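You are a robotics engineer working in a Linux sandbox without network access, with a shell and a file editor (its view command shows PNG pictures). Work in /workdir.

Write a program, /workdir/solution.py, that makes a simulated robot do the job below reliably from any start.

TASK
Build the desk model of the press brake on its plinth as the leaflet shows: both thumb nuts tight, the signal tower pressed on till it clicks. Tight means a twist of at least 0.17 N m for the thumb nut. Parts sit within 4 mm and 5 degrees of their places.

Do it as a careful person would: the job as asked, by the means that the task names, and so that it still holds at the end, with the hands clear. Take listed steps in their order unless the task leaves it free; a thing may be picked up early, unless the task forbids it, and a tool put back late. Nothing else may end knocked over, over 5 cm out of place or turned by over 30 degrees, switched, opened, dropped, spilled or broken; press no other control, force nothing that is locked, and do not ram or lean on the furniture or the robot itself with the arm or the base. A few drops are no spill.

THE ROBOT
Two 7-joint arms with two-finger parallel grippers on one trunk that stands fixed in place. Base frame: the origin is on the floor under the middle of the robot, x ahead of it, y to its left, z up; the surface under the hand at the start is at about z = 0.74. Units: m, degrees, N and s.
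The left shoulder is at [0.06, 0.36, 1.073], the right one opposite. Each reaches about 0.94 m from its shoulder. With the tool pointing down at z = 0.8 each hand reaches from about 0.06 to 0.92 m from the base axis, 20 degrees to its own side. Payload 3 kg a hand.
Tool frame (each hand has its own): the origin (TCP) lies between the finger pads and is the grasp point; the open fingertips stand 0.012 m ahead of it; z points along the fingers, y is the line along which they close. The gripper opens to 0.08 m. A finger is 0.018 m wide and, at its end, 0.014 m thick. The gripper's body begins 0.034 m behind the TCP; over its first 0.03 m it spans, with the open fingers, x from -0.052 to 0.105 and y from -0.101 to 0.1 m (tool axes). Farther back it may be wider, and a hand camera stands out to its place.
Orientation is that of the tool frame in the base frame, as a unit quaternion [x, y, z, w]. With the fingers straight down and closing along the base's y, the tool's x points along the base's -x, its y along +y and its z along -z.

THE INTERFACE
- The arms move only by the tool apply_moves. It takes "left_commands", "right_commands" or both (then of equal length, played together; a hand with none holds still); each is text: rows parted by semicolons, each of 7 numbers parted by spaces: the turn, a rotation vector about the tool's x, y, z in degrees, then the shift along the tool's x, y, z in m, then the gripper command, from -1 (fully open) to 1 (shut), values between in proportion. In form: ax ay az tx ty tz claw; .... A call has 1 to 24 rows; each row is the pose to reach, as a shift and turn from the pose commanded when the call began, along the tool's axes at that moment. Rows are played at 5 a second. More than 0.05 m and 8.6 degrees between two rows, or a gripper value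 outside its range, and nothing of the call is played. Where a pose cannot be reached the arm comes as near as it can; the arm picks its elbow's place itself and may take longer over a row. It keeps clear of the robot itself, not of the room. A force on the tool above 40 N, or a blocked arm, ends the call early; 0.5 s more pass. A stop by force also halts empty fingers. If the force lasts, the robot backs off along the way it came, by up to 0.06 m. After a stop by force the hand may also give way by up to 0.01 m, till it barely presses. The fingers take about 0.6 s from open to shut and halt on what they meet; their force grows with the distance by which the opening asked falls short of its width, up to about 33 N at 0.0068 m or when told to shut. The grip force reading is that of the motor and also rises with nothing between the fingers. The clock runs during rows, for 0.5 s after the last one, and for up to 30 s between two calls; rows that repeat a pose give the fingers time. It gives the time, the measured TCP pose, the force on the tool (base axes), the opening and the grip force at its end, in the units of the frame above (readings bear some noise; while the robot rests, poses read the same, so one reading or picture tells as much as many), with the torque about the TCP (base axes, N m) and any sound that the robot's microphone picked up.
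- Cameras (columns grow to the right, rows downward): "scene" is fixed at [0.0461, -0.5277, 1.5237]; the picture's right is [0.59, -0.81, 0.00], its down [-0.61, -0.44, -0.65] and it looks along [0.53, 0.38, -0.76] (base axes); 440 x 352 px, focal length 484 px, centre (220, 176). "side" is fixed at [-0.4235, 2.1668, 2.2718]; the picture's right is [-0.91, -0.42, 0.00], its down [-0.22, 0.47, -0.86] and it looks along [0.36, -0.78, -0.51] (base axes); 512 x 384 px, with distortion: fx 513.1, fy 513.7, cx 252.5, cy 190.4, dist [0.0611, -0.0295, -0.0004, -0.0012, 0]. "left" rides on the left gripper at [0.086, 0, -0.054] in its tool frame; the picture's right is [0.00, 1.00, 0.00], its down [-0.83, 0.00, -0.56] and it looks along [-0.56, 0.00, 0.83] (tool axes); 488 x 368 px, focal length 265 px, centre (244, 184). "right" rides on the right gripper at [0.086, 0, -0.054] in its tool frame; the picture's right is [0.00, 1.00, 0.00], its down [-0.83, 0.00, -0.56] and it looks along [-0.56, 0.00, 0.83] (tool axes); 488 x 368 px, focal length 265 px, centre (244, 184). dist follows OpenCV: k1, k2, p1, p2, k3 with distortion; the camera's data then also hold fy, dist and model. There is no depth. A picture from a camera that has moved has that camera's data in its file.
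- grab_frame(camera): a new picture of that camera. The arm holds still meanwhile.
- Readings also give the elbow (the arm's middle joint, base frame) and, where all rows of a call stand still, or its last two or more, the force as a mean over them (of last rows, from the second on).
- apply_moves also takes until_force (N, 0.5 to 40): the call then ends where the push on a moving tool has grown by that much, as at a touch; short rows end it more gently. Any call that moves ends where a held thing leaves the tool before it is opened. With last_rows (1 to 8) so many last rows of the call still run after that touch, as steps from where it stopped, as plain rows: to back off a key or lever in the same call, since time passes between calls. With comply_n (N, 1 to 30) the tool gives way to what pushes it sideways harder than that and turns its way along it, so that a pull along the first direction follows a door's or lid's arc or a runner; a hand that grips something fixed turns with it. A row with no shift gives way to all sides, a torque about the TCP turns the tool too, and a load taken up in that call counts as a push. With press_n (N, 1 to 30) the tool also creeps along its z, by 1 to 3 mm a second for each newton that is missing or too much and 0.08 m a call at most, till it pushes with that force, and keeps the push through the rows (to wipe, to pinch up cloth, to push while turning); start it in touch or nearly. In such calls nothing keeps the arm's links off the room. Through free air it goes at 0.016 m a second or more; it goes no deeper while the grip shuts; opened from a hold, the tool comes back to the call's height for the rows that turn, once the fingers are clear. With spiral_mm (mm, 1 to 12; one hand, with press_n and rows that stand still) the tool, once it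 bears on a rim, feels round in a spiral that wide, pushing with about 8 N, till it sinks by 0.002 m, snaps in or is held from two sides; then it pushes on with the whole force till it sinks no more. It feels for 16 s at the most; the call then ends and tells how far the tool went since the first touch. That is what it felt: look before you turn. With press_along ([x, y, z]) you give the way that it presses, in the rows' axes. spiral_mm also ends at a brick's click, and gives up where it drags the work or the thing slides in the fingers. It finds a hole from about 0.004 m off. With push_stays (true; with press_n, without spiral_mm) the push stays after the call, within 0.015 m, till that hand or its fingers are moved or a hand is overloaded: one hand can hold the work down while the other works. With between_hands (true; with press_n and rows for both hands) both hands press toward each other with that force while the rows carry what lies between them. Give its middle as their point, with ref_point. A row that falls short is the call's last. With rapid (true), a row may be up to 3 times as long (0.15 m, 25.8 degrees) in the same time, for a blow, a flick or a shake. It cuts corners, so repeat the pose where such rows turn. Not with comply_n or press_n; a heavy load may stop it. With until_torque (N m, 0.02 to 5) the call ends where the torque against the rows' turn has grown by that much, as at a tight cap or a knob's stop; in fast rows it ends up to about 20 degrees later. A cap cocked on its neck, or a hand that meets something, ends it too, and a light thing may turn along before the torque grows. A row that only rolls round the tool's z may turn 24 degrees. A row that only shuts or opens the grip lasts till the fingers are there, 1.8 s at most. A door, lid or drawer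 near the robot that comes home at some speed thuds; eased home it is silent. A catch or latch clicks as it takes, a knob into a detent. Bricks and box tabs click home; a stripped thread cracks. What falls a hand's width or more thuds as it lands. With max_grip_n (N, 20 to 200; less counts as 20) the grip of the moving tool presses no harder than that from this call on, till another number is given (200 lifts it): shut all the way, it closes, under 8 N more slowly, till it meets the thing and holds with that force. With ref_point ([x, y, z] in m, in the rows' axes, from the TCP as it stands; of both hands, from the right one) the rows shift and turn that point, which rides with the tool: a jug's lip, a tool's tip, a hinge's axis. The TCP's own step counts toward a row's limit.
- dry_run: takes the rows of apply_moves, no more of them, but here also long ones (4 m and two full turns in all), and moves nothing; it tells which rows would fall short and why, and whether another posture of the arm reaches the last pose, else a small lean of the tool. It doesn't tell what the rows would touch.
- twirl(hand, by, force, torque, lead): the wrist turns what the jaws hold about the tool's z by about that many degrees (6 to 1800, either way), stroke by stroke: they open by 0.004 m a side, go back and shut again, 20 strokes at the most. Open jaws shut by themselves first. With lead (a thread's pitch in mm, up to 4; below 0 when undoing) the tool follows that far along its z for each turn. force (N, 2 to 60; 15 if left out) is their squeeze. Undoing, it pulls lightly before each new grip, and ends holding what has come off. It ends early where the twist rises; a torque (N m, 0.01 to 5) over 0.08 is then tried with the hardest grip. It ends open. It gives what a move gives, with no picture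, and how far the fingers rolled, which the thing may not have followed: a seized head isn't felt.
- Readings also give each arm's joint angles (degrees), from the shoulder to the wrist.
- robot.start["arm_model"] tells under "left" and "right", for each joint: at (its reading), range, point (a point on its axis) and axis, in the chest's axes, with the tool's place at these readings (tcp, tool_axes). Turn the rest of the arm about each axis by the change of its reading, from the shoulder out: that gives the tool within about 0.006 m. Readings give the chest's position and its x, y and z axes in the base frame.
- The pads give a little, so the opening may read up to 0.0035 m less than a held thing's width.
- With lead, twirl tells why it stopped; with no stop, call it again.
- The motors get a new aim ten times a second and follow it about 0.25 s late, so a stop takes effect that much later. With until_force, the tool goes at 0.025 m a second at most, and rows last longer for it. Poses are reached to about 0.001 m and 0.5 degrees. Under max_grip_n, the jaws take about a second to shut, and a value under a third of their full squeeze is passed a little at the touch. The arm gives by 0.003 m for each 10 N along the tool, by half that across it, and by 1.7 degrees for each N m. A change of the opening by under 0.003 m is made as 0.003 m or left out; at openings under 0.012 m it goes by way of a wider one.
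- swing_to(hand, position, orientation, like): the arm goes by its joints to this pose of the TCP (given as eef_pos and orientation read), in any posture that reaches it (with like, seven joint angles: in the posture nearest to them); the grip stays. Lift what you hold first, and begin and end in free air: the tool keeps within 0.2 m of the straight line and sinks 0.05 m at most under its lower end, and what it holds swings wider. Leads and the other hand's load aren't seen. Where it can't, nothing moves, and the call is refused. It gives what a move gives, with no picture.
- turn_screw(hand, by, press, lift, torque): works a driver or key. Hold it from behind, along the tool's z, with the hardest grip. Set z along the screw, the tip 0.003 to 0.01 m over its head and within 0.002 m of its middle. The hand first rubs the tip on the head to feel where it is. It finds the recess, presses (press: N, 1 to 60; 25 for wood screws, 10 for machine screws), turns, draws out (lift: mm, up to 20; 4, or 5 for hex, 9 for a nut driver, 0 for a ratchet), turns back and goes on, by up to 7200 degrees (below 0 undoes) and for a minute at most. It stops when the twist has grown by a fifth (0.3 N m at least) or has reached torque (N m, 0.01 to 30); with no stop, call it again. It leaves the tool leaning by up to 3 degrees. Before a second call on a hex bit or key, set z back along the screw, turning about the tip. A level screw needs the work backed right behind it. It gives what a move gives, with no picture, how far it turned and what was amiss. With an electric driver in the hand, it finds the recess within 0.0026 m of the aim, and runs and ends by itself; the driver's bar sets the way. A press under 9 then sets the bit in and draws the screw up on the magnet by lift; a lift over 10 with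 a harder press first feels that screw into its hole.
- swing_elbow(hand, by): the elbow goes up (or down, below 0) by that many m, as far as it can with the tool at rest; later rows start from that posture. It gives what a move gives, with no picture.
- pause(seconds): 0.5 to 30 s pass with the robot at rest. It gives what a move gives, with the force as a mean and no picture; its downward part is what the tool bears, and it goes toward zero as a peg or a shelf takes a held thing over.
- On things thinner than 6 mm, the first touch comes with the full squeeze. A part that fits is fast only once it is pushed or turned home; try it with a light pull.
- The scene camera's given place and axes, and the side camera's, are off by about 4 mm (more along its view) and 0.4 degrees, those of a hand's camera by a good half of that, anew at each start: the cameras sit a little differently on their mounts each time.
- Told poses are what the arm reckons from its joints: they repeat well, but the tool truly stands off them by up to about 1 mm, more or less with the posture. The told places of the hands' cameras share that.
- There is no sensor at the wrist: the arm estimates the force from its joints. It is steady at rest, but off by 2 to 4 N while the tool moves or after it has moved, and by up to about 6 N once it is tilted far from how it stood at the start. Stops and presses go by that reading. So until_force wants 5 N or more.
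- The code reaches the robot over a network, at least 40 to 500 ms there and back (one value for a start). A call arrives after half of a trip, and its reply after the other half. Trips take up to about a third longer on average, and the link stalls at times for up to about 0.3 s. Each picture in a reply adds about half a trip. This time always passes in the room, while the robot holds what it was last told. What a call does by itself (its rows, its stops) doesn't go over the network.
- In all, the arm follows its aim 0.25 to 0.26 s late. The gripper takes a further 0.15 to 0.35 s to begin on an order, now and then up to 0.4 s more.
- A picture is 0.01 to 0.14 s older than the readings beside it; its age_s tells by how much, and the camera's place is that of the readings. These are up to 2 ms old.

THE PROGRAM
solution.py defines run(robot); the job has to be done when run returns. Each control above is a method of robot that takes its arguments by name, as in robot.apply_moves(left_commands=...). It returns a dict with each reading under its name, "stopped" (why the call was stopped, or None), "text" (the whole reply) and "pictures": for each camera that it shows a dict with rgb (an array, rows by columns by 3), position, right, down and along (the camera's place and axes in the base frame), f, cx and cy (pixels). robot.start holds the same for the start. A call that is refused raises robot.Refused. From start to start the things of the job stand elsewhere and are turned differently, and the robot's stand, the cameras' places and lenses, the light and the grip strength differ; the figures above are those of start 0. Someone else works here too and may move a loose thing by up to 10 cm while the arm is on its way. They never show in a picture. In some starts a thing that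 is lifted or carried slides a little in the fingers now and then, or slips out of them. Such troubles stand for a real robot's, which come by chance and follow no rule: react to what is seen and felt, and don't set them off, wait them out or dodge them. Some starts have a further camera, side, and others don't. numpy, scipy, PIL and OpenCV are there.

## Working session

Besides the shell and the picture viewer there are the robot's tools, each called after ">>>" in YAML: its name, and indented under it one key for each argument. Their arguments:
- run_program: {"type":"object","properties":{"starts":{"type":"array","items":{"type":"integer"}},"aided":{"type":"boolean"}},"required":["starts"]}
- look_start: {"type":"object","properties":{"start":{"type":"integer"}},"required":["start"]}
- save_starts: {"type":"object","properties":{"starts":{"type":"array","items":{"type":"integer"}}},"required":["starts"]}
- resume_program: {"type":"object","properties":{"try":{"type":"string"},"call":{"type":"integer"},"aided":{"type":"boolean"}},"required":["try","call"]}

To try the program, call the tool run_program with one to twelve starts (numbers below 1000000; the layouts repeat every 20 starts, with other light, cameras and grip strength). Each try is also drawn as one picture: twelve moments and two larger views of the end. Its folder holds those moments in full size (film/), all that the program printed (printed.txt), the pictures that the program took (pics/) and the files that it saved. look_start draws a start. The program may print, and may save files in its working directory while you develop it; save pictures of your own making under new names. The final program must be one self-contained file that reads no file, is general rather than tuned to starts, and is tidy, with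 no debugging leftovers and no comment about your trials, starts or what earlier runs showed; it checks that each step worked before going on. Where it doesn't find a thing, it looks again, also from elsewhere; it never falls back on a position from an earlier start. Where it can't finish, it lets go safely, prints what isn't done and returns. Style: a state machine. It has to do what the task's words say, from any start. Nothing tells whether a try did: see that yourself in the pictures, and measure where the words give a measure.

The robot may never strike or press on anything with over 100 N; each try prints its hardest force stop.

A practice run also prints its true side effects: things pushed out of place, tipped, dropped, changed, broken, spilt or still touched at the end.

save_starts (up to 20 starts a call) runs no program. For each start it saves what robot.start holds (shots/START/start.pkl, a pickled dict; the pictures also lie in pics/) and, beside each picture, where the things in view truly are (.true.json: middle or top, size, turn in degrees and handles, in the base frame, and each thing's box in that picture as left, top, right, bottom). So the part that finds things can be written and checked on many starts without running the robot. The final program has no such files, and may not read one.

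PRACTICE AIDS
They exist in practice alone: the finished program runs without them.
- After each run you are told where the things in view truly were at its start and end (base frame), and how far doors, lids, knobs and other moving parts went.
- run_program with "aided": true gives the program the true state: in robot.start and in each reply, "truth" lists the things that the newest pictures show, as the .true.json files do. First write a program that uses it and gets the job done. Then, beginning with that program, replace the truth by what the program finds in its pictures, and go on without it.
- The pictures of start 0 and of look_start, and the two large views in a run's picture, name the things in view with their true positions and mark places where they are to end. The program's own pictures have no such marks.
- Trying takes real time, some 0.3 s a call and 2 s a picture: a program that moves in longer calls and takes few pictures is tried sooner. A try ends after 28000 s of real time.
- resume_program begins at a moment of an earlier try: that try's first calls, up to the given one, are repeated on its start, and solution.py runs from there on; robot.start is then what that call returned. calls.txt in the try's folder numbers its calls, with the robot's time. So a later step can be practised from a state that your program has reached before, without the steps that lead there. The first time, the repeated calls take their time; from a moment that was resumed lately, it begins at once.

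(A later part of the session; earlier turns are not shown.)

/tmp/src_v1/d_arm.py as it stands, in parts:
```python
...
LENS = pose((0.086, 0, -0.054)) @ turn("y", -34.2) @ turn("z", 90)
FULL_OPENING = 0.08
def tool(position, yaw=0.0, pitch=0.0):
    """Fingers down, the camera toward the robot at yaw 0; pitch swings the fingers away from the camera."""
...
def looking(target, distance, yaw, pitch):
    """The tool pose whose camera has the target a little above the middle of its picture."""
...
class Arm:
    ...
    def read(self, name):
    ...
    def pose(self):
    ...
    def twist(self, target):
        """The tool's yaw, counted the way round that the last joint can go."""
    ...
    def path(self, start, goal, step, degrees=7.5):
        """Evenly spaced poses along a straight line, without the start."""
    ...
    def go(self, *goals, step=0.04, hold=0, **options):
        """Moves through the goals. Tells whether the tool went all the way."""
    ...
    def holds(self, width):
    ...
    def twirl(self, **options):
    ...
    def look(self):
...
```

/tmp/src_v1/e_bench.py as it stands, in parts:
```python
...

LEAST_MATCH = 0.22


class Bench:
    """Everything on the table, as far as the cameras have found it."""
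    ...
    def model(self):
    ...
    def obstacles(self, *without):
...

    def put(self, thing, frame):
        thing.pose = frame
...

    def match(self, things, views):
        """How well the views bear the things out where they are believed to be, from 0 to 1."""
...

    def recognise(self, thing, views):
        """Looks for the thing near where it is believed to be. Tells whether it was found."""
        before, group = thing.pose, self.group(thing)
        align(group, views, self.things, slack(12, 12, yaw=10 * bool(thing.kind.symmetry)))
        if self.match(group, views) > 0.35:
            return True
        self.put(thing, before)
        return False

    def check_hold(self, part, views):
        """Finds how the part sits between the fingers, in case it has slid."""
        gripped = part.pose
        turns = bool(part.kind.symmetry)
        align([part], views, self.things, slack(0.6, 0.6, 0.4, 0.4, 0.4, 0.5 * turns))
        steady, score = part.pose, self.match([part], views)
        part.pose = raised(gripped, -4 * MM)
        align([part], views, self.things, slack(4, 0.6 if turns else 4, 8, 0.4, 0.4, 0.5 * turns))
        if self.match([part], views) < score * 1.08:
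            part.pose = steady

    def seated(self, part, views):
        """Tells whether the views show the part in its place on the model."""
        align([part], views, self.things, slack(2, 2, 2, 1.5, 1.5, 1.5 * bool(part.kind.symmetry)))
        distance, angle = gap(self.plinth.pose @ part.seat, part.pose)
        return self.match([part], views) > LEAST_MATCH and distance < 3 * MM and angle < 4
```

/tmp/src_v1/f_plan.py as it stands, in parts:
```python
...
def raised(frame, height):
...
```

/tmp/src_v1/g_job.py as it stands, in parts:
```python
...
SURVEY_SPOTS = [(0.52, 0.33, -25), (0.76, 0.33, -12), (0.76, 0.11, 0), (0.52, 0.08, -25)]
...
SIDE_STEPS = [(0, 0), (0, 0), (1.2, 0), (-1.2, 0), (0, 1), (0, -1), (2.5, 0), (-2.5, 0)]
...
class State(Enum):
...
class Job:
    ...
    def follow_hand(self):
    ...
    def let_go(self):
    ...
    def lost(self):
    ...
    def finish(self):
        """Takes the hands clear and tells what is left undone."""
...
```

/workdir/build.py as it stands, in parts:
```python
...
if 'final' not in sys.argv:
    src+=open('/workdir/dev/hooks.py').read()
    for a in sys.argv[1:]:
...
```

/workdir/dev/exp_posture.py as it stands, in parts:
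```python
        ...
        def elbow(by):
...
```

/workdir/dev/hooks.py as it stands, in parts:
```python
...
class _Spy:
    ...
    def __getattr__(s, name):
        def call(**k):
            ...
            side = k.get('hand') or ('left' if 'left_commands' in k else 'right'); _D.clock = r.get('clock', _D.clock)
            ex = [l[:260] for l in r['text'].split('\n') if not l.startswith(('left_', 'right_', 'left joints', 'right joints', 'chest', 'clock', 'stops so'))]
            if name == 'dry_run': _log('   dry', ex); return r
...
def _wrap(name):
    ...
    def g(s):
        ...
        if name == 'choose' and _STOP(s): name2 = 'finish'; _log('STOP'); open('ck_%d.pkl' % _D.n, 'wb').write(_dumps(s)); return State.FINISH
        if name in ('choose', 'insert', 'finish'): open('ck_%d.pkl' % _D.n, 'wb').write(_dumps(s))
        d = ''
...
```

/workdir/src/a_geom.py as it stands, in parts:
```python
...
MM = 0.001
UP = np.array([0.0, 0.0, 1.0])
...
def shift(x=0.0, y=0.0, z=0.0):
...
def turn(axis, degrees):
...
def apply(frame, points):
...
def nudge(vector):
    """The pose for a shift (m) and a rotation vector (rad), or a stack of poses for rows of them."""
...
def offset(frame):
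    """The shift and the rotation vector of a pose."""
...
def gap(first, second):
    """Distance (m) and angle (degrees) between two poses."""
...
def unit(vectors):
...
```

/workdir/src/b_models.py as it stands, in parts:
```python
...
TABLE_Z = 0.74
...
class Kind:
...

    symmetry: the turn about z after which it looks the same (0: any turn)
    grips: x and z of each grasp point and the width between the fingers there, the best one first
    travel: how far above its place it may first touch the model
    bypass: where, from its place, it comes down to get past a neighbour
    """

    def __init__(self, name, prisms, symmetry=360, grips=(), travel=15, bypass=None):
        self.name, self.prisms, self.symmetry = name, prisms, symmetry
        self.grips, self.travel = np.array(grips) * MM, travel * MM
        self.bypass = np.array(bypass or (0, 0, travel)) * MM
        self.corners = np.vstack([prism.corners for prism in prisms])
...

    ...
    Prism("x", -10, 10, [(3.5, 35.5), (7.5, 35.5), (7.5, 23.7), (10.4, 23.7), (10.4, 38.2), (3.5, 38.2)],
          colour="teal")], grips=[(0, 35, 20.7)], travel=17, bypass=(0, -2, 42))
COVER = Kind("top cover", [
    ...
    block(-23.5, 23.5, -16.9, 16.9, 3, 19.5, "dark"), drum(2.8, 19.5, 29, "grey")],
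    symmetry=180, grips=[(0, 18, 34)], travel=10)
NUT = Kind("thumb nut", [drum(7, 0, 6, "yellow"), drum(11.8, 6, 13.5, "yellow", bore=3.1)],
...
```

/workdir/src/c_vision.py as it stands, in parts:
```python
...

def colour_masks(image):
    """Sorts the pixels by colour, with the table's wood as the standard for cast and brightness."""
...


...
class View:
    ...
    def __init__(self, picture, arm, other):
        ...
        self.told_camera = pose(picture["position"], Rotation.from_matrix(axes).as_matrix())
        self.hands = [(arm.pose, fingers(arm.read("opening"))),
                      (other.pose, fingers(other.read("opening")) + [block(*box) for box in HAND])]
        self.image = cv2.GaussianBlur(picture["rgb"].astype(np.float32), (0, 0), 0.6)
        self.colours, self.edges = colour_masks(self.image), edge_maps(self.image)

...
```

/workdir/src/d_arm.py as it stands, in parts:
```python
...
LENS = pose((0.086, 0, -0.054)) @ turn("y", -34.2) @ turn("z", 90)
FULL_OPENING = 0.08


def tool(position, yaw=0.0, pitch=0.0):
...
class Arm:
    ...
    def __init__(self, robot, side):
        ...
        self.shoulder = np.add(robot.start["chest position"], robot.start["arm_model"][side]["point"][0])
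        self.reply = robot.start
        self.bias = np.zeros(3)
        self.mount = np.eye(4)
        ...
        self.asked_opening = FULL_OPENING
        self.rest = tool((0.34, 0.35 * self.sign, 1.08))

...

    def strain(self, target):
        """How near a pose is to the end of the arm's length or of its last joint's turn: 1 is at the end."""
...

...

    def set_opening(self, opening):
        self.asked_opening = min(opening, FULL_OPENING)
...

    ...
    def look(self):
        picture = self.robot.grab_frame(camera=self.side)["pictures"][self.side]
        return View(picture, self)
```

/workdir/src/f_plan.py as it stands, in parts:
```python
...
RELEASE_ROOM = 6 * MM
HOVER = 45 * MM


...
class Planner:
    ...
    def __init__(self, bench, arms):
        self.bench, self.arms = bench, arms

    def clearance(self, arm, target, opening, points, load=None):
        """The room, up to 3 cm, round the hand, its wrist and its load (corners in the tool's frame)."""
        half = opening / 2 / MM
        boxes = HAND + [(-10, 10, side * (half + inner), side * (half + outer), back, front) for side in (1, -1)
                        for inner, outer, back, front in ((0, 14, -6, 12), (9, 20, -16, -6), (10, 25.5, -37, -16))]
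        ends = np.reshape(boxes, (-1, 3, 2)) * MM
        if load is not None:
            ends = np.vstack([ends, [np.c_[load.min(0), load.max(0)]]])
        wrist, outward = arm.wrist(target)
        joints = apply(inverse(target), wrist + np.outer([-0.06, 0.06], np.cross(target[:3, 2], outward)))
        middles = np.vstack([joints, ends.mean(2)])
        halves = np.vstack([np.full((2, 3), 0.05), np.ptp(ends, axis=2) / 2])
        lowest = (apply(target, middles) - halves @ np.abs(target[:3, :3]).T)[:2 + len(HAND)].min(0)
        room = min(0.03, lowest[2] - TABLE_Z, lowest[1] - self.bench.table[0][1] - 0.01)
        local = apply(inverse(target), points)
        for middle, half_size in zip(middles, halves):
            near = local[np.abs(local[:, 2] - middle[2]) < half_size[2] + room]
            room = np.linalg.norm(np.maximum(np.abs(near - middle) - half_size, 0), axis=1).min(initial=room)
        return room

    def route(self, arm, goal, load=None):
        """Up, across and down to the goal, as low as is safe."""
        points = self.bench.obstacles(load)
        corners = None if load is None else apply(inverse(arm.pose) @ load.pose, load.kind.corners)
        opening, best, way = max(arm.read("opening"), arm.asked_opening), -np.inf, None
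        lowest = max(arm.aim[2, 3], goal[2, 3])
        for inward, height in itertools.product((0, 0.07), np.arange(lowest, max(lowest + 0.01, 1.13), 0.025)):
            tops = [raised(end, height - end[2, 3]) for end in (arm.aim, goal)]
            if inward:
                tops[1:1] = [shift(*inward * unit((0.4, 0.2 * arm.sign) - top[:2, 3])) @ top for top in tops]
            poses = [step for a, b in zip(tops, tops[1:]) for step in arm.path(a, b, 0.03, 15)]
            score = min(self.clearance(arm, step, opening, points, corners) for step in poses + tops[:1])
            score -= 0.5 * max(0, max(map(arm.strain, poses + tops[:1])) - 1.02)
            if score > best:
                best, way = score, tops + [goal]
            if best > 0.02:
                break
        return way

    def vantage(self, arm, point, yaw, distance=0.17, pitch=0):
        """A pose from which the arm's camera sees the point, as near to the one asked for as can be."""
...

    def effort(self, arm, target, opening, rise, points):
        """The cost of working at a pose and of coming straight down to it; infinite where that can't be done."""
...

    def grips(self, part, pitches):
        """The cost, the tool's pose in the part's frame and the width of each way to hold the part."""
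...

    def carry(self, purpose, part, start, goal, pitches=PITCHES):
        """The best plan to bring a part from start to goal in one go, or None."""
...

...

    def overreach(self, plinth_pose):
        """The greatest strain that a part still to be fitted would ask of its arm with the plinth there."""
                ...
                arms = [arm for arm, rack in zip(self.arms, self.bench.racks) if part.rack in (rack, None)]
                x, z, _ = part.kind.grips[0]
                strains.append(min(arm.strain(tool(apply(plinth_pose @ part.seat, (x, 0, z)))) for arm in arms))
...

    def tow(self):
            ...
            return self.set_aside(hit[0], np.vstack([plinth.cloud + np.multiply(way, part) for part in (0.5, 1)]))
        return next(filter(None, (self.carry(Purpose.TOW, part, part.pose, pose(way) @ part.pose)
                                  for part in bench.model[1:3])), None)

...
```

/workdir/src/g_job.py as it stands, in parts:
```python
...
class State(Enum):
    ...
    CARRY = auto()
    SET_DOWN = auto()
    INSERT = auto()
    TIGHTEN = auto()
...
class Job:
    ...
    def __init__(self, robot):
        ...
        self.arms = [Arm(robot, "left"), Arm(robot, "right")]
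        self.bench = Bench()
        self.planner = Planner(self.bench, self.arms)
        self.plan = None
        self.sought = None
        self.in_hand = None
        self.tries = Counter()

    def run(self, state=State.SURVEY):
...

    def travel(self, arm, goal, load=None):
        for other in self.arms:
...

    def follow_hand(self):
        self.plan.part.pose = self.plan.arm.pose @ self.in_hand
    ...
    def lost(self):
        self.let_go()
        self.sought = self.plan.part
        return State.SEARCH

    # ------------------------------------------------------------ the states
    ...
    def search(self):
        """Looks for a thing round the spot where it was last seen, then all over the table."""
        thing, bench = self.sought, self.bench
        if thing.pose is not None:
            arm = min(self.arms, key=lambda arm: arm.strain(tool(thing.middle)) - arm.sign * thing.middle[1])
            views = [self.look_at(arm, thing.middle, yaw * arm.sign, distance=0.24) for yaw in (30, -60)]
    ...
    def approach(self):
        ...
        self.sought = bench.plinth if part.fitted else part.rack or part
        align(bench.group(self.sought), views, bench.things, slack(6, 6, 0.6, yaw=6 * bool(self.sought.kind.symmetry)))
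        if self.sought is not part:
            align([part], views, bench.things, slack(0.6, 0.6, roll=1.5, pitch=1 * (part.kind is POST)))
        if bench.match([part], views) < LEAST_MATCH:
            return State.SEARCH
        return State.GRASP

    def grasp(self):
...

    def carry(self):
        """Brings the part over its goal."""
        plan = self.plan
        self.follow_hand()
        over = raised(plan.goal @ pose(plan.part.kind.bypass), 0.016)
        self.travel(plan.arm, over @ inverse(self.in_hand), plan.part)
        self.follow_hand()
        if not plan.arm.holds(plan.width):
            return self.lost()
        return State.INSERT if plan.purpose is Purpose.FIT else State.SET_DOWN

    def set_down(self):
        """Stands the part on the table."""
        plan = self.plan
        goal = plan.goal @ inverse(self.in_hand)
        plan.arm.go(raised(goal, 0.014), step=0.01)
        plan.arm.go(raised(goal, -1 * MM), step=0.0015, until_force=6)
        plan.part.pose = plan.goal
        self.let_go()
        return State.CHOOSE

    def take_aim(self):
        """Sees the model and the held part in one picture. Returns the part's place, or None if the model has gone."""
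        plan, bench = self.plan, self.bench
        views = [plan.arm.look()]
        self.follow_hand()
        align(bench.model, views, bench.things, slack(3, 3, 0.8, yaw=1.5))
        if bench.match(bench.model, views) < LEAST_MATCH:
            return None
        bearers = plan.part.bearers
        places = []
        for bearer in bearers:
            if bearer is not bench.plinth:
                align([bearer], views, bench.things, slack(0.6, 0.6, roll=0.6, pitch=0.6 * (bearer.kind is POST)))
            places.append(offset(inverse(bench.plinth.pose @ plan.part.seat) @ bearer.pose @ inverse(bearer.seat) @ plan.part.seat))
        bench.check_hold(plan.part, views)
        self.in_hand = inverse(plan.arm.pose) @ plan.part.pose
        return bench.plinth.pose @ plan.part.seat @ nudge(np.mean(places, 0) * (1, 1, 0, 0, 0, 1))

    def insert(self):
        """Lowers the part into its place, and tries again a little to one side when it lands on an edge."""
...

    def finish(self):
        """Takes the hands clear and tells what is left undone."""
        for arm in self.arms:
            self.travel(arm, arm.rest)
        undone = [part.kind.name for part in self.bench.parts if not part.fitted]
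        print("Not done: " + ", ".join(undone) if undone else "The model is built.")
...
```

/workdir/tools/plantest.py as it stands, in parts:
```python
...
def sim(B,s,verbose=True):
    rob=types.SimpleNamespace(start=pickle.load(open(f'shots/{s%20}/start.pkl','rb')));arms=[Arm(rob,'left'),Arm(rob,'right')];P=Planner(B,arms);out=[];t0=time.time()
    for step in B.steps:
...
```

```bash
cd /workdir && python - <<'E'
p='src/d_arm.py';s=open(p).read()
s=s.replace("self.rest = tool((0.34, 0.35 * self.sign, 1.08))","self.rest = tool((0.44, 0.39 * self.sign, 1.11))")
s=s.replace('''        self.reply = robot.start
''','''        self.other = None
        self.reply = robot.start
''')
s=s.replace('''    def strain(self, target):''','''    def elbow(self, target):
        """Where the elbow is when it stands as high as it can."""
        line = self.wrist(target)[0] - self.shoulder
        length, along = np.linalg.norm(line), unit(line)
        ahead = min((length ** 2 + UPPER_ARM ** 2 - FOREARM ** 2) / (2 * length), UPPER_ARM)
        return self.shoulder + ahead * along + np.sqrt(UPPER_ARM ** 2 - ahead ** 2) * unit(UP - along[2] * along)

    def bulk(self, target, opening):
        """Middles and half sizes, in the tool's frame, of boxes round the fingers (six), hand, wrist and forearm."""
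        half = opening / 2 / MM
        boxes = [(-10, 10, side * (half + inner), side * (half + outer), back, front) for side in (1, -1)
                 for inner, outer, back, front in ((0, 14, -6, 12), (9, 20, -16, -6), (10, 25.5, -37, -16))]
        ends = np.reshape(boxes + HAND, (-1, 3, 2)) * MM
        wrist, outward = self.wrist(target)
        joints = wrist + np.vstack([np.outer([-0.06, 0.06], np.cross(target[:3, 2], outward)),
                                    np.outer([0.25, 0.5, 0.75], self.elbow(target) - wrist)])
        return (np.vstack([ends.mean(2), apply(inverse(target), joints)]),
                np.vstack([np.ptp(ends, axis=2) / 2, np.full((2, 3), 0.05), np.full((3, 3), 0.06)]))

    @property
    def cloud(self):
        middles, halves = self.bulk(self.aim, FULL_OPENING)
        lattice = np.array([point for point in itertools.product(range(-3, 4), repeat=3) if max(map(abs, point)) == 3])
        return apply(self.aim, np.vstack(middles[:, None] + (halves[:, None] + 0.015) * lattice / 3))

    def strain(self, target):''')
s=s.replace('''FULL_OPENING = 0.08
''','''FULL_OPENING = 0.08
UPPER_ARM, FOREARM = 0.327, 0.393
''')
s=s.replace('''    def set_opening(self, opening):''','''    def sweep(self, *goals, step=0.04):
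        """A long move through free air. The elbow, which sags sideways over such moves, is raised after it."""
        arrived = self.go(*goals, step=step, hold=3)
        if np.linalg.norm(self.read("elbow") - self.elbow(self.aim)) > 0.025:
            self.reply = self.robot.swing_elbow(hand=self.side, by=0.1)
            self.go(self.aim, hold=1)
        return arrived

    def set_opening(self, opening):''')
s=s.replace("return View(picture, self)","return View(picture, self, self.other)")
open(p,'w').write(s)

p='src/b_models.py';s=open(p).read()
s=s.replace('''    grips: x and z of each grasp point and the width between the fingers there, the best one first
''','''    grips: x and z of each grasp point and the width between the fingers there, the best one first
    cross_grips: the same for fingers that close along its x
''')
s=s.replace('''symmetry=360, grips=(), travel=15, bypass=None):''','''symmetry=360, grips=(), cross_grips=(), travel=15, bypass=None):''')
s=s.replace('''        self.grips, self.travel = np.array(grips) * MM, travel * MM
''','''        self.grips = [(*np.multiply(grip, MM), yaw) for yaw, some in ((0, grips), (90, cross_grips)) for grip in some]
        self.travel = travel * MM
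''')
s=s.replace('''          colour="teal")], grips=[(0, 35, 20.7)], travel=17, bypass=(0, -2, 42))''','''          colour="teal")], grips=[(0, 35, 20.7)], cross_grips=[(0, 35, 29.4)], travel=17, bypass=(0, -2, 42))''')
s=s.replace("grips=[(0, 18, 34)], travel=10","grips=[(0, 18, 34)], cross_grips=[(0, 18, 47)], travel=10")
open(p,'w').write(s)

p='src/e_bench.py';s=open(p).read()
s=s.replace('''    def put(self, thing, frame):''','''    def outlook(self, part):
        """The obstacles as they will stand when it is the part's turn."""
        earlier = self.parts[:self.parts.index(part)]
        return np.vstack([self.obstacles(part, *earlier)]
                         + [apply(self.plinth.pose @ other.seat, other.kind.cloud) for other in earlier])

    def put(self, thing, frame):''')
a=s.index('    def recognise(self')
s=s[:a]+'''    def recognise(self, thing, views):
        """Looks for the thing near where it is believed to be. Tells whether it was found."""
        before, group = thing.pose, self.group(thing)
        align(group, views, self.things, slack(24, 24, yaw=20 * thing.kind.turns))
        distance, angle = gap(before, thing.pose)
        if self.match(group, views) > GOOD_MATCH and distance < 0.02 and angle < 16:
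            return True
        self.put(thing, before)
        return False

    def locate_model(self, own, witness):
        """Fits the model to the working hand's view, and the other hand's view to the model."""
        self.put(self.plinth, PLINTH.on_table(self.plinth.pose))
        align(self.model, [own, witness], self.things, slack(10, 10, yaw=5))
        if self.match(self.model, [own, witness]) < GOOD_MATCH:
            return False
        places = []
        for view in (witness, own):
            align(self.model, [view], self.things, slack(1.5, 1.5, 0.8, yaw=0.5))
            places.append(self.plinth.pose)
        witness.told_camera = places[1] @ inverse(places[0]) @ witness.told_camera
        return True

    def locate_seat(self, part, views):
        """The part's place, shifted with the play of the parts that are to bear it."""
        nominal, changes = self.plinth.pose @ part.seat, []
        for bearer in part.bearers:
            if bearer is not self.plinth:
                align([bearer], views, self.things, slack(0.6, 0.6, roll=0.6, pitch=0.6 * (bearer.kind is POST)))
            changes.append(offset(inverse(nominal) @ bearer.pose @ inverse(bearer.seat) @ part.seat))
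        return nominal @ nudge(np.mean(changes, 0) * (1, 1, 0, 0, 0, 1))

    def check_hold(self, part, views, hand):
        """Finds how the part sits between the fingers, in case it has slid."""
        gripped, turns = part.pose, part.kind.turns
        align([part], views, self.things, slack(0.8, 0.8, 0.6, 0.5, 0.6, 0.5 * turns), hand)
        steady, score = part.pose, self.match([part], views)
        part.pose = gripped
        align([part], views, self.things, slack(14, 0.8, 28, 0.5, 25, 0.5 * turns), hand)
        align([part], views, self.things, slack(3, 0.5, 3, 0.3, 4, 0.3 * turns), hand)
        if self.match([part], views) < score * 1.1:
            part.pose = steady

    def seated(self, part, views):
        """Tells whether the views show the part in its place on the model."""
        seat, turns = self.plinth.pose @ part.seat, part.kind.turns
        part.pose = seat
        align([part], views, self.things, slack(1.2, 1.2, 0.8, 1, 1, turns))
        near, score = part.pose, self.match([part], views)
        part.pose = seat
        align([part], views, self.things, slack(10, 10, 14, 10, 10, 10 * turns))
        if self.match([part], views) < score * 1.15:
            part.pose = near
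        distance, angle = gap(seat, part.pose)
        return self.match([part], views) > LEAST_MATCH and distance < 3 * MM and angle < 4
'''
s=s.replace("LEAST_MATCH = 0.22\n","LEAST_MATCH = 0.22\nGOOD_MATCH = 0.3\n")
open(p,'w').write(s)
p='src/b_models.py';s=open(p).read()
s=s.replace("self.name, self.prisms, self.symmetry = name, prisms, symmetry\n","self.name, self.prisms, self.symmetry, self.turns = name, prisms, symmetry, symmetry > 0\n")
open(p,'w').write(s)

p='src/f_plan.py';s=open(p).read()
a=s.index('    def clearance(self');b=s.index('    def effort(self')
s=s[:a]+'''    def clearance(self, arm, target, opening, points, load=None):
        """The room, up to 3 cm, round the arm and its load (corners in the tool's frame)."""
        middles, halves = arm.bulk(target, opening)
        lowest = (apply(target, middles) - halves @ np.abs(target[:3, :3]).T)[6:].min(0)
        room = min(0.03, lowest[2] - TABLE_Z, lowest[1] - self.bench.table[0][1] - 0.01)
        boxes = list(zip(middles, halves))
        if load is not None:
            boxes.append(((load.min(0) + load.max(0)) / 2, np.ptp(load, axis=0) / 2 + SLIDE * UP))
        local = apply(inverse(target), points)
        for middle, half_size in boxes:
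            near = local[np.abs(local[:, 2] - middle[2]) < half_size[2] + room]
            room = np.linalg.norm(np.maximum(np.abs(near - middle) - half_size, 0), axis=1).min(initial=room)
        return room

    def route(self, arm, goal, load=None):
        """The way up, across and down to the goal, as low as is safe, and the least room on it."""
        points = np.vstack([self.bench.obstacles(load), arm.other.cloud])
        corners = None if load is None else apply(inverse(arm.pose) @ load.pose, load.kind.corners)
        opening, best, way = max(arm.read("opening"), arm.asked_opening), -np.inf, None
        lowest = max(arm.aim[2, 3], goal[2, 3])
        heights = [*np.arange(lowest, max(lowest + 0.01, 1.13), 0.025), *np.arange(lowest - 0.03, 0.97, -0.03)]
        for inward, height in itertools.product((0, 0.07), heights):
            tops = [raised(end, height - end[2, 3]) for end in (arm.aim, goal)]
            if inward:
                tops[1:1] = [shift(*inward * unit((0.4, 0.2 * arm.sign) - top[:2, 3])) @ top for top in tops]
            poses = tops[:1] + [step for a, b in zip(tops, tops[1:]) for step in arm.path(a, b, 0.03, 15)]
            room = min(self.clearance(arm, step, opening, points, corners) for step in poses)
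            room -= 0.5 * max(0, max(map(arm.strain, poses)) - 1.02)
            if room > best:
                best, way = room, tops + [goal]
            if best > SAFE_ROOM:
                break
        return way, best

    def is_free(self, arm, target, points):
        return all(arm.strain(step) < 0.95 and self.clearance(arm, step, FULL_OPENING, points) > SAFE_ROOM
                   for step in (target, raised(target, 0.08)))

    def vantage(self, arm, point, yaw, distance=0.17, pitch=0):
        """A pose from which the arm's camera sees the point, as near to the one asked for as can be."""
        points = self.bench.obstacles()
        changes = itertools.product((1, 1.2, 1.45, 1.75, 2.1), range(-180, 180, 15), (0, 12, -12, 25, -25, 45))
        for farther, turned, tipped in sorted(changes, key=lambda c: 3 * c[0] + abs(c[1]) / 30 + abs(c[2]) / 20):
            target = looking(point, distance * farther, yaw + turned, pitch + tipped)
            if self.is_free(arm, target, points):
                return target
        return arm.rest

    def witness(self, plan):
        """The pose from which the idle hand's camera best sees the part, both in the fingers and at its goal."""
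        arm, kind = plan.arm.other, plan.part.kind
        places = (plan.part.pose, plan.goal)
        drop = places[0][2, 3] - places[1][2, 3]
        points = np.vstack([self.bench.obstacles(), plan.arm.cloud, plan.arm.cloud - drop * UP])
        solids = [(plan.arm.pose, hand(plan.width))] + [(thing.pose, thing.kind.prisms) for thing in self.bench.model]
        point = np.mean([apply(place, kind.middle) for place in places], 0)

        def merit(target):
            eye, total = (target @ LENS)[:3, 3], 0.0
            for weight, place in zip((2, 1), places):
                patches, normals = apply(place, kind.patches[::5]), kind.normals[::5] @ place[:3, :3].T
                total += weight * np.log(apparent_areas(patches, normals, eye) @ in_sight(patches, eye, solids) + 1e-5)
            return total + 2 * abs(unit(eye - point) @ plan.arm.pose[:3, 1])

        targets = []
        for yaw, pitch in itertools.product(range(-180, 180, 15), (0, 15, 30)):
            outward = (looking(point, distance, yaw, pitch) for distance in (0.2, 0.24, 0.28, 0.33, 0.39))
            targets += itertools.islice((target for target in outward if self.is_free(arm, target, points)), 1)
        targets.sort(key=merit, reverse=True)
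        return next((target for target in targets if self.route(arm, target)[1] > SAFE_ROOM), arm.rest)

'''+s[b:]
a=s.index('    def grips(self');b=s.index('    def overreach(self')
s=s[:a]+'''    def grips(self, kind, pitches):
        """The cost, the tool's pose in the part's frame and the width of each way to hold a part, cheapest first."""
        options = []
        for (rank, (x, z, width, yaw)), pitch, flip in itertools.product(
                enumerate(kind.grips), pitches, (0, 180) if kind.symmetry == 360 else (0,)):
            grip = tool((x, 0, z + min(abs(pitch) / 8, 3) * MM), yaw + flip, pitch)
            if apply(inverse(grip), kind.corners)[:, 2].min() > -0.03:
                options.append((0.4 * rank + abs(pitch) / 15, grip, width))
        return sorted(options, key=lambda option: option[0])

    def carry(self, purpose, part, start, goals, points):
        """The best plan to bring a part from start to one of the goals in one go, or None."""
        at_start, at_goal = (points[np.linalg.norm(points[:, :2] - end[:2, 3], axis=1) < 0.25]
                             for end in (start, goals[0]))
        starts = [start] if purpose is Purpose.TOW else part.kind.alike(start)
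        straight = purpose is Purpose.FIT and part.kind in (NUT, TOWER)
        best = None
        for (cost, grip, width), arm in itertools.product(self.grips(part.kind, (0,) if straight else PITCHES), self.arms):
            if best and cost >= best.cost:
                break
            taking = [self.effort(arm, end @ grip, width + FINGER_ROOM, 0.1, at_start) for end in starts]
            if min(taking) < np.inf:
                leaving = [self.effort(arm, end @ grip, width + RELEASE_ROOM, 0.1, at_goal) for end in goals]
                cost += min(taking) + min(leaving)
                if cost < (best.cost if best else np.inf):
                    best = Plan(cost, purpose, part, arm, grip, width, starts[np.argmin(taking)], goals[np.argmin(leaving)])
        return best

    def fit(self, part, start, seat, points):
        return self.carry(Purpose.FIT, part, start, part.kind.alike(self.bench.plinth.pose @ seat), points)

    def set_aside(self, part, keep_free=None):
        """A plan to stand a loose part on a free spot: off the points to keep free, else one it can be fitted from."""
        bench, kind = self.bench, part.kind
        points, outlook = bench.obstacles(part), bench.outlook(part)
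        spots = np.array(list(itertools.product(np.arange(bench.table[0][0] + 0.02 + kind.size / 2, 0.76, 0.02),
                                                np.arange(-0.3, 0.31, 0.02))))
        room = cKDTree(np.vstack([points, outlook if keep_free is None else keep_free])[:, :2]).query(spots)[0]
        spots, room = spots[room > 0.02 + kind.size / 2], room[room > 0.02 + kind.size / 2]
        one_sided = [max(arm.strain(tool((x, y, TABLE_Z))) for arm in self.arms) > 0.95 or abs(y) > 0.19 for x, y in spots]
        merits = np.minimum(room, 0.07 + kind.size / 2) - 0.05 * np.abs(spots[:, 1]) - 0.1 * np.array(one_sided)
        for spot in spots[np.argsort(-merits)][:24:3]:
            goals = [kind.on_table(shift(*spot) @ turn("z", yaw)) for yaw in range(0, 360, 30)]
            plan = self.carry(Purpose.SET_ASIDE, part, part.pose, goals, points)
            if plan and (keep_free is not None or self.fit(part, plan.goal, part.seat, outlook)):
                return plan
        return None

'''+s[b:]
s=s.replace("x, z, _ = part.kind.grips[0]","x, z, *_ = part.kind.grips[0]")
a=s.index('        return next(filter(None, (self.carry(Purpose.TOW')
s=s[:a]+'''        plans = (self.carry(Purpose.TOW, part, part.pose, [pose(way) @ part.pose], bench.obstacles(*bench.model))
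                 for part in bench.model[1:3])
        return next(filter(None, plans), None)

    def prepare(self):
        """A plan to move a loose part that would be out of the hands' reach when its turn comes."""
        for part in self.bench.parts:
            if part.berth is None and part.pose is not None and not part.fitted and part not in self.handy:
                if self.fit(part, part.pose, part.seat, self.bench.outlook(part)):
                    self.handy.add(part)
                elif plan := self.set_aside(part):
                    return plan
        return None

    def next_plan(self, parts):
        """What to do next toward fitting the given parts, which belong to one step."""
        bench = self.bench
        if 1 < len(bench.model) < 4 and self.overreach(bench.plinth.pose) > 0.99 and (plan := self.tow()):
            return plan
        if len(bench.model) > 2 and (plan := self.prepare()):
            return plan
        for part in parts:
            twins = [twin for twin in parts if twin.kind is part.kind]
            if plan := cheapest(self.fit(twin, twin.pose, part.seat, bench.obstacles(twin)) for twin in twins):
                part.seat = plan.part.seat
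                plan.part.seat = inverse(bench.plinth.pose) @ plan.goal
                return plan
        return None
'''
s=s.replace('''        self.bench, self.arms = bench, arms
''','''        self.bench, self.arms = bench, arms
        self.handy = set()
''')
s=s.replace("HOVER = 45 * MM\n","SAFE_ROOM = 20 * MM\nSLIDE = 25 * MM\nHOVER = 45 * MM\n")
open(p,'w').write(s)

p='src/c_vision.py';s=open(p).read()
s=s.replace('''def colour_masks(image):''','''def hand(opening):
    return fingers(opening) + [block(*box) for box in HAND]


def colour_masks(image):''')
s=s.replace('''        self.hands = [(arm.pose, fingers(arm.read("opening"))),
                      (other.pose, fingers(other.read("opening")) + [block(*box) for box in HAND])]
''','''        self.hands = [(arm.pose, fingers(arm.read("opening"))), (other.pose, hand(other.read("opening")))]
''')
open(p,'w').write(s)
p='src/e_bench.py';s=open(p).read()
s=s.replace("views, hand):","views, tool_pose):").replace("turns), hand)","turns), tool_pose)")
open(p,'w').write(s)

p='src/g_job.py';s=open(p).read()
s=s.replace("    SET_DOWN = auto()\n","    AIM = auto()\n    SET_DOWN = auto()\n")
s=s.replace('''        self.bench = Bench()
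''','''        self.arms[1].other, self.arms[0].other = self.arms
        self.bench = Bench()
''')
s=s.replace('''        self.in_hand = None
''','''        self.in_hand = None
        self.misses = 0
''')
a=s.index('    def travel(self');b=s.index('    def follow_hand')
s=s[:a]+'''    def retire(self, arm):
        if gap(arm.aim, arm.rest)[0] > 0.02:
            arm.sweep(*self.planner.route(arm, arm.rest)[0])

    def travel(self, arm, goal, load=None):
        self.retire(arm.other)
        return arm.sweep(*self.planner.route(arm, goal, load)[0], step=0.04 if load is None else 0.03)

    def look_at(self, arm, point, yaw, **wishes):
        arm.asked_opening = FULL_OPENING
        self.travel(arm, self.planner.vantage(arm, point, yaw, **wishes))
        return arm.look()

    def overview(self, yaw=0):
        """Pictures of the whole table, from high above everything on it."""
        views = []
        for arm in self.arms:
            arm.asked_opening = FULL_OPENING
            arm.sweep(raised(arm.aim, max(0, 1.05 - arm.aim[2, 3])), arm.rest)
        for arm in self.arms:
            for x, y, pitch in SURVEY_SPOTS:
                arm.sweep(looking((x, y * arm.sign, TABLE_Z), 0.39, yaw * arm.sign, pitch))
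                views.append(arm.look())
            arm.sweep(arm.rest)
        return views

'''+s[b:]
s=s.replace('''        self.sought = self.plan.part
        return State.SEARCH
''','''        self.retire(self.plan.arm.other)
        self.sought = self.plan.part
        return State.SEARCH
''')
s=s.replace('''        thing, bench = self.sought, self.bench
''','''        thing, bench = self.sought, self.bench
        self.planner.handy.clear()
''')
s=s.replace('''        align(bench.group(self.sought), views, bench.things, slack(6, 6, 0.6, yaw=6 * bool(self.sought.kind.symmetry)))
        if self.sought is not part:
            align([part], views, bench.things, slack(0.6, 0.6, roll=1.5, pitch=1 * (part.kind is POST)))
        if bench.match([part], views) < LEAST_MATCH:
            return State.SEARCH
        return State.GRASP
''','''        if not bench.recognise(self.sought, views):
            return State.SEARCH
        if self.sought is not part:
            align([part], views, bench.things, slack(0.6, 0.6, roll=1.5, pitch=1 * (part.kind is POST)))
        distance, angle = gap(plan.start, part.pose)
        return State.GRASP if distance < 6 * MM and angle < 6 else State.CHOOSE
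''')
a=s.index('    def carry(self');b=s.index('    def finish(self')
s=s[:a]+'''    def carry(self):
        """Brings the part over its goal, and the idle hand's camera beside it."""
        plan = self.plan
        self.follow_hand()
        over = raised(plan.goal @ pose(plan.part.kind.bypass), SLIDE)
        self.travel(plan.arm, over @ inverse(self.in_hand), plan.part)
        self.follow_hand()
        if not plan.arm.holds(plan.width):
            return self.lost()
        plan.arm.other.asked_opening = FULL_OPENING
        plan.arm.other.sweep(*self.planner.route(plan.arm.other, self.planner.witness(plan))[0])
        self.misses = 0
        return State.AIM

    def aim(self):
        """Finds the held part and its goal in the pictures of both hands."""
        plan, bench = self.plan, self.bench
        views = [plan.arm.look(), plan.arm.other.look()]
        self.follow_hand()
        if plan.purpose is Purpose.FIT:
            if not bench.locate_model(*views):
                return State.FINISH
            plan.goal = bench.locate_seat(plan.part, views)
        bench.check_hold(plan.part, views, plan.arm.pose)
        self.in_hand = inverse(plan.arm.pose) @ plan.part.pose
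        return State.INSERT if plan.purpose is Purpose.FIT else State.SET_DOWN

    def set_down(self):
        """Stands the part on the table."""
        plan = self.plan
        goal = plan.goal @ inverse(self.in_hand)
        plan.arm.go(raised(goal, 0.014), step=0.01)
        plan.arm.go(raised(goal, -1 * MM), step=0.0015, until_force=6)
        plan.part.pose = plan.goal
        self.let_go()
        self.retire(plan.arm.other)
        return State.CHOOSE

    def insert(self):
        """Lowers the part into its place; where it lands on an edge, the next try goes a little to one side."""
        plan = self.plan
        arm, kind = plan.arm, plan.part.kind
        goal = plan.goal @ inverse(self.in_hand)
        goal = shift(*apply(turn("z", arm.twist(goal)), (*SIDE_STEPS[self.misses], 0)) * MM) @ goal
        beside = pose(plan.goal[:3, :2] @ kind.bypass[:2]) @ goal
        arm.go(raised(beside, kind.bypass[2] + 0.012), raised(beside, kind.travel + 0.008), step=0.006)
        arm.go(raised(goal, kind.travel + 0.004), step=0.002, hold=1)
        arm.go(raised(goal, -1.5 * MM), step=0.0015, until_force=7)
        if not arm.holds(plan.width):
            return self.lost()
        if kind is NUT:
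            return State.TIGHTEN
        if kind is TOWER:
            return State.PRESS
        self.misses += 1
        if arm.pose[2, 3] - goal[2, 3] > 3 * MM and self.misses < len(SIDE_STEPS):
            arm.go(raised(goal, kind.travel + 0.014), step=0.005, hold=2)
            return State.AIM
        return State.INSPECT

    def tighten(self):
        arm = self.plan.arm
        arm.go(hold=4, press_n=6, spiral_mm=3)
        for _ in range(4):
            arm.twirl(by=900, force=15, torque=0.25, lead=1.0)
            if "twist" in arm.reply["text"]:
                break
        return State.INSPECT

    def press(self):
        arm = self.plan.arm
        arm.go(hold=4, press_n=26, spiral_mm=3)
        return State.INSPECT

    def inspect(self):
        """Lets go, and checks with both cameras that the part sits in its place."""
        arm, part, bench = self.plan.arm, self.plan.part, self.bench
        self.let_go()
        part.pose = self.plan.goal
        views = [arm.look(), arm.other.look()]
        self.retire(arm.other)
        part.fitted = bench.locate_model(*views) and bench.seated(part, views)
        self.sought = part
        return State.CHOOSE if part.fitted else State.SEARCH

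'''+s[b:]
s=s.replace('''            self.travel(arm, arm.rest)
        undone''','''            self.retire(arm)
        undone''')
open(p,'w').write(s)
p='tools/plantest.py';s=open(p).read()
s=s.replace("P=Planner(B,arms)","arms[1].other,arms[0].other=arms;P=Planner(B,arms)")
open(p,'w').write(s)
p='dev/hooks.py';s=open(p).read()
s=s.replace("('choose', 'insert', 'finish')","('choose', 'aim', 'finish', 'tighten', 'press', 'search')").replace("ex = [l[:260]","ex = [l[:400]")
open(p,'w').write(s)
E
python build.py; (python tools/plantest.py 0 2 4 6 8 10 12 14 16 18 > /tmp/p0.txt 2>&1 & python tools/plantest.py 1 3 5 7 9 11 13 15 17 19 > /tmp/p1.txt 2>&1; wait); cat /tmp/p0.txt /tmp/p1.txt | sort -n
```

```text
1541 lines
0 gauge:l bed:l ASIDE-housi:l FAIL DIE frame:r frame:r ram:l bar:l housi:r housi:r/25(3) cover:r nut:r(3) nut:r(3) post:r/12 post:r/12 tower:r FAIL FENCE PANEL 3s
1 gauge:l bed:l die:r frame:r frame:r ram:l bar:l housi:l housi:l cover:r nut:r(3) nut:l(3) post:r/12 post:r/12 tower:l FAIL FENCE PANEL 2s
2 gauge:l bed:l die:l frame:r ASIDE-nut:r/25(4) frame:r ram:l bar:l housi:r housi:r cover:r nut:l(3) nut:r(4) post:r/12 post:r tower:l FAIL FENCE PANEL 3s
3 gauge:l/25(3) ASIDE-housi:l TOW[-12   0]gauge:r/25 bed:l ASIDE-housi:r/12 ASIDE-nut:l/12 ASIDE-tower:l die:l frame:r frame:r ram:l/12 bar:l housi:l FAIL DRIVE HOUSING cover:r nut:l(3) nut:r(4) post:r/12 post:r/12 tower:r FAIL FENCE PANEL 4s
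4 gauge:l bed:l ASIDE-nut:l die:l frame:r frame:r ram:l bar:l housi:r housi:l cover:r nut:r(3) nut:l(3) post:r/12 post:r/12 tower:l FAIL FENCE PANEL 2s
5 gauge:l TOW[-4 -1]gauge:l bed:l ASIDE-housi:l die:r frame:r frame:r ram:l bar:l housi:l housi:l cover:r nut:r(3) nut:l(3) post:r(3) post:r tower:r FAIL FENCE PANEL 3s
6 gauge:l/40(4) bed:l ASIDE-housi:l ASIDE-housi:l/25(3) die:l frame:r frame:r ram:l bar:l housi:l housi:l cover:r nut:r(3) nut:r(5) post:r/12 post:r/12 tower:l FAIL FENCE PANEL 2s
7 gauge:l TOW[-7 -2]gauge:l bed:l ASIDE-housi:r/12 ASIDE-nut:l die:r frame:r frame:r ram:l bar:l housi:r housi:l cover:r nut:l(3) nut:l(3) post:r/12 post:r tower:r FAIL FENCE PANEL 4s
8 gauge:l TOW[-3 -3]gauge:l bed:l ASIDE-housi:r/25 die:l frame:r frame:r ram:l bar:l housi:l housi:r cover:r nut:l(3) nut:r(3) post:r(4) post:r/12 tower:l FAIL FENCE PANEL 3s
9 gauge:l bed:l ASIDE-nut:r/12 die:l frame:r frame:r ram:l bar:l housi:l housi:l cover:r nut:r(3) nut:l(3) post:r/12 post:r/12 tower:r FAIL FENCE PANEL 3s
10 gauge:l bed:l die:l frame:r frame:r ram:l bar:l housi:r housi:l cover:r nut:r(3) nut:r(3) post:r/12 post:r/12 tower:r FAIL FENCE PANEL 1s
11 gauge:l bed:l ASIDE-die:r/12 ASIDE-housi:r/12 die:r frame:r frame:r ram:l bar:l housi:r housi:r cover:r nut:l(3) nut:r(3) post:r/12 post:r/12 tower:r FAIL FENCE PANEL 2s
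12 gauge:r TOW[-2  0]gauge:r bed:l die:r frame:r frame:r ram:l bar:l housi:r housi:r cover:r nut:r(3) nut:l(3) post:r/25(3) post:r tower:l FAIL FENCE PANEL 3s
13 gauge:l bed:l ASIDE-housi:r/12 ASIDE-nut:l die:l frame:r frame:r ram:l bar:l housi:l housi:l cover:r nut:l(3) nut:r(3) post:r/12 post:r/12 tower:l FAIL FENCE PANEL 2s
14 gauge:l bed:l ASIDE-housi:r/40(4) ASIDE-nut:r/12 FAIL DIE frame:r/12 frame:r ram:l bar:l/12(3) housi:r housi:r cover:r nut:l(3) nut:r(3) post:r/12 FAIL FENCE POST FAIL SIGNAL TOWER FAIL FENCE PANEL 37s
15 gauge:l bed:l ASIDE-nut:r/12 FAIL DIE frame:r frame:r ram:l bar:l housi:r housi:l cover:r nut:l(3) nut:l(3) post:r/12 post:r/12 tower:r FAIL FENCE PANEL 2s
16 gauge:l bed:l die:l frame:r frame:r ram:l bar:l housi:l housi:r/12 cover:r nut:r(3) nut:l(3) post:r/12 post:r tower:l FAIL FENCE PANEL 2s
17 gauge:l bed:l ASIDE-housi:l die:l frame:r ASIDE-housi:r/12 frame:r/12(3) ram:l bar:l housi:l housi:l cover:r nut:l(3) nut:l(3) post:r/12 post:r/12 tower:r FAIL FENCE PANEL 3s
18 gauge:l bed:l ASIDE-housi:l ASIDE-tower:l die:r/25(6) frame:r frame:r ram:l bar:l housi:r housi:r/12 cover:r nut:l(3) nut:l(8) post:r/12 post:r/12 tower:r FAIL FENCE PANEL 3s
19 gauge:l bed:l die:l frame:r frame:r ram:l bar:l housi:l FAIL DRIVE HOUSING cover:r nut:l(3) nut:r(3) post:r/12 post:r/12 tower:l FAIL FENCE PANEL 2s
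```

>>> run_program:
  starts: [41,30,36,24]
  aided: true

```text
start 41: the program ran to its end; ended at 376 s after 185 calls; force stops 0; side effects: none; picture: runs/013_start41/film.png
truly, at the start (base frame, m): model plinth middle [0.573, -0.079, 0.749], turned 134.0 degrees; model bed middle [0.571, 0.188, 0.772], turned -110.0 degrees; model die middle [0.37, -0.057, 0.748], turned 76.0 degrees; model back gauge middle [0.517, 0.208, 0.774], turned -110.0 degrees; side frame middle [0.556, -0.297, 0.815], turned -84.0 degrees; side frame middle [0.561, -0.347, 0.815], turned -84.0 degrees; tie bar middle [0.618, 0.17, 0.762], turned -110.0 degrees; model ram middle [0.664, 0.153, 0.775], turned -110.0 degrees; drive housing middle [0.419, 0.183, 0.76], turned 69.0 degrees; drive housing middle [0.344, 0.168, 0.76], turned 69.0 degrees; top cover middle [0.406, -0.426, 0.754], turned -131.0 degrees; fence post middle [0.548, -0.437, 0.796], turned -84.0 degrees; fence post middle [0.612, -0.43, 0.796], turned -84.0 degrees; fence panel middle [0.575, -0.392, 0.781], turned -84.0 degrees; thumb nut middle [0.695, -0.27, 0.747], turned -131.0 degrees; thumb nut middle [0.428, 0.012, 0.747], turned 91.0 degrees
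truly, at the end (base frame, m): model plinth middle [0.573, -0.079, 0.749], turned 134.0 degrees; model bed middle [0.571, 0.188, 0.772], turned -110.0 degrees; model die middle [0.37, -0.057, 0.748], turned 76.0 degrees; model back gauge middle [0.559, -0.07, 0.774], turned 134.0 degrees; side frame middle [0.556, -0.297, 0.815], turned -84.0 degrees; side frame middle [0.561, -0.347, 0.815], turned -84.0 degrees; tie bar middle [0.618, 0.17, 0.762], turned -110.0 degrees; model ram middle [0.664, 0.153, 0.775], turned -110.0 degrees; drive housing middle [0.419, 0.183, 0.76], turned 69.0 degrees; drive housing middle [0.344, 0.168, 0.76], turned 69.0 degrees; top cover middle [0.406, -0.426, 0.754], turned -131.0 degrees; fence post middle [0.548, -0.437, 0.796], turned -84.0 degrees; fence post middle [0.612, -0.43, 0.796], turned -84.0 degrees; fence panel middle [0.575, -0.392, 0.781], turned -84.0 degrees; thumb nut middle [0.695, -0.27, 0.747], turned -131.0 degrees; thumb nut middle [0.428, 0.012, 0.747], turned 91.0 degrees
Not done: bed, die, side frame, side frame, ram, tie bar, drive housing, drive housing, top cover, thumb nut, thumb nut, fence post, fence post, signal tower, fence panel

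start 30: the program ran to its end; ended at 1286 s after 402 calls; force stops 0; side effects: none; picture: runs/013_start30/film.png
truly, at the start (base frame, m): model plinth middle [0.682, 0.004, 0.749], turned -61.0 degrees; model bed middle [0.635, 0.255, 0.772], turned -90.0 degrees; model die middle [0.478, 0.182, 0.748], turned 62.0 degrees; model back gauge middle [0.578, 0.255, 0.774], turned -90.0 degrees; side frame middle [0.668, -0.177, 0.815], turned -102.0 degrees; side frame middle [0.657, -0.226, 0.815], turned -102.0 degrees; tie bar middle [0.685, 0.255, 0.762], turned -90.0 degrees; model ram middle [0.734, 0.255, 0.775], turned -90.0 degrees; drive housing middle [0.507, 0.021, 0.76], turned -161.0 degrees; drive housing middle [0.456, -0.014, 0.76], turned -64.0 degrees; top cover middle [0.482, -0.139, 0.754], turned 166.0 degrees; fence post middle [0.616, -0.308, 0.796], turned -102.0 degrees; fence post middle [0.679, -0.321, 0.796], turned -102.0 degrees; fence panel middle [0.656, -0.274, 0.781], turned -102.0 degrees; thumb nut middle [0.443, -0.229, 0.747], turned 94.0 degrees; thumb nut middle [0.634, -0.399, 0.747], turned 142.0 degrees
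truly, at the end (base frame, m): model plinth middle [0.682, 0.004, 0.749], turned -61.0 degrees; model bed middle [0.662, -0.026, 0.772], turned -61.0 degrees; model die middle [0.662, -0.025, 0.794], turned -60.0 degrees; model back gauge middle [0.694, -0.008, 0.774], turned -61.0 degrees; side frame middle [0.666, 0.048, 0.815], turned -61.0 degrees; side frame middle [0.727, -0.061, 0.815], turned -61.0 degrees; tie bar middle [0.729, 0.011, 0.859], turned -61.0 degrees; model ram middle [0.663, -0.025, 0.846], turned -61.0 degrees; drive housing middle [0.638, 0.008, 0.857], turned -61.0 degrees; drive housing middle [0.677, -0.064, 0.857], turned -61.0 degrees; top cover middle [0.699, -0.005, 0.892], turned 120.0 degrees; fence post middle [0.67, 0.1, 0.797], turned 29.0 degrees; fence post middle [0.604, 0.063, 0.797], turned -121.0 degrees; fence panel middle [0.657, -0.273, 0.781], turned -102.0 degrees; thumb nut middle [0.668, 0.049, 0.888], turned 87.0 degrees; thumb nut middle [0.729, -0.06, 0.888], turned 75.0 degrees
Not done: fence panel

start 36: the program ran to its end; ended at 1272 s after 383 calls; force stops 0; side effects: none; picture: runs/013_start36/film.png
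truly, at the start (base frame, m): model plinth middle [0.684, -0.029, 0.749], turned 141.0 degrees; model bed middle [0.542, 0.215, 0.772], turned -96.0 degrees; model die middle [0.461, -0.112, 0.748], turned -143.0 degrees; model back gauge middle [0.485, 0.221, 0.774], turned -96.0 degrees; side frame middle [0.684, -0.227, 0.815], turned -91.0 degrees; side frame middle [0.683, -0.277, 0.815], turned -91.0 degrees; tie bar middle [0.591, 0.21, 0.762], turned -96.0 degrees; model ram middle [0.641, 0.205, 0.775], turned -96.0 degrees; drive housing middle [0.437, 0.081, 0.76], turned 119.0 degrees; drive housing middle [0.517, 0.048, 0.76], turned 27.0 degrees; top cover middle [0.523, -0.263, 0.754], turned -119.0 degrees; fence post middle [0.657, -0.365, 0.796], turned -91.0 degrees; fence post middle [0.721, -0.366, 0.796], turned -91.0 degrees; fence panel middle [0.69, -0.324, 0.781], turned -91.0 degrees; thumb nut middle [0.437, -0.027, 0.747], turned 177.0 degrees; thumb nut middle [0.454, 0.029, 0.747], turned -37.0 degrees
truly, at the end (base frame, m): model plinth middle [0.684, -0.029, 0.749], turned 141.0 degrees; model bed middle [0.692, 0.007, 0.773], turned -39.0 degrees; model die middle [0.693, 0.009, 0.794], turned 141.0 degrees; model back gauge middle [0.67, -0.021, 0.774], turned 141.0 degrees; side frame middle [0.716, -0.063, 0.815], turned 141.0 degrees; side frame middle [0.619, 0.015, 0.815], turned 141.0 degrees; tie bar middle [0.644, -0.053, 0.859], turned 141.0 degrees; model ram middle [0.692, 0.006, 0.846], turned -39.0 degrees; drive housing middle [0.727, -0.015, 0.857], turned 141.0 degrees; drive housing middle [0.663, 0.036, 0.857], turned 141.0 degrees; top cover middle [0.665, -0.026, 0.892], turned -39.0 degrees; fence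 post middle [0.78, -0.054, 0.797], turned -129.0 degrees; fence post middle [0.732, -0.113, 0.797], turned -114.0 degrees; fence panel middle [0.69, -0.324, 0.781], turned -91.0 degrees; thumb nut middle [0.714, -0.065, 0.888], turned 148.0 degrees; thumb nut middle [0.618, 0.012, 0.888], turned -53.0 degrees
Not done: fence panel

start 24: the program ran to its end; ended at 1357 s after 429 calls; force stops 0; side effects: none; picture: runs/013_start24/film.png
truly, at the start (base frame, m): model plinth middle [0.669, -0.057, 0.749], turned 96.0 degrees; model bed middle [0.638, 0.264, 0.772], turned -111.0 degrees; model die middle [0.473, 0.282, 0.748], turned 143.0 degrees; model back gauge middle [0.585, 0.284, 0.774], turned -111.0 degrees; side frame middle [0.7, -0.219, 0.815], turned -85.0 degrees; side frame middle [0.705, -0.269, 0.815], turned -85.0 degrees; tie bar middle [0.684, 0.246, 0.762], turned -111.0 degrees; model ram middle [0.731, 0.228, 0.775], turned -111.0 degrees; drive housing middle [0.439, 0.023, 0.76], turned 120.0 degrees; drive housing middle [0.49, 0.167, 0.76], turned 38.0 degrees; top cover middle [0.513, -0.465, 0.754], turned -146.0 degrees; fence post middle [0.689, -0.359, 0.796], turned -85.0 degrees; fence post middle [0.753, -0.354, 0.796], turned -85.0 degrees; fence panel middle [0.717, -0.315, 0.781], turned -85.0 degrees; thumb nut middle [0.772, 0.037, 0.747], turned 25.0 degrees; thumb nut middle [0.47, -0.041, 0.747], turned 71.0 degrees
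truly, at the end (base frame, m): model plinth middle [0.669, -0.057, 0.749], turned 96.0 degrees; model bed middle [0.7, -0.038, 0.772], turned 96.0 degrees; model die middle [0.7, -0.038, 0.794], turned 96.0 degrees; model back gauge middle [0.665, -0.041, 0.774], turned 96.0 degrees; side frame middle [0.667, -0.103, 0.815], turned 95.0 degrees; side frame middle [0.655, 0.02, 0.815], turned 95.0 degrees; tie bar middle [0.624, -0.045, 0.859], turned 96.0 degrees; model ram middle [0.699, -0.038, 0.846], turned 96.0 degrees; drive housing middle [0.701, 0.003, 0.857], turned 96.0 degrees; drive housing middle [0.709, -0.079, 0.857], turned 96.0 degrees; top cover middle [0.657, -0.042, 0.892], turned -84.0 degrees; fence post middle [0.642, -0.15, 0.797], turned -160.0 degrees; fence post middle [0.718, -0.143, 0.797], turned 5.0 degrees; fence panel middle [0.717, -0.314, 0.781], turned -85.0 degrees; thumb nut middle [0.664, -0.103, 0.888], turned 143.0 degrees; thumb nut middle [0.652, 0.019, 0.888], turned 61.0 degrees
Not done: fence panel
```

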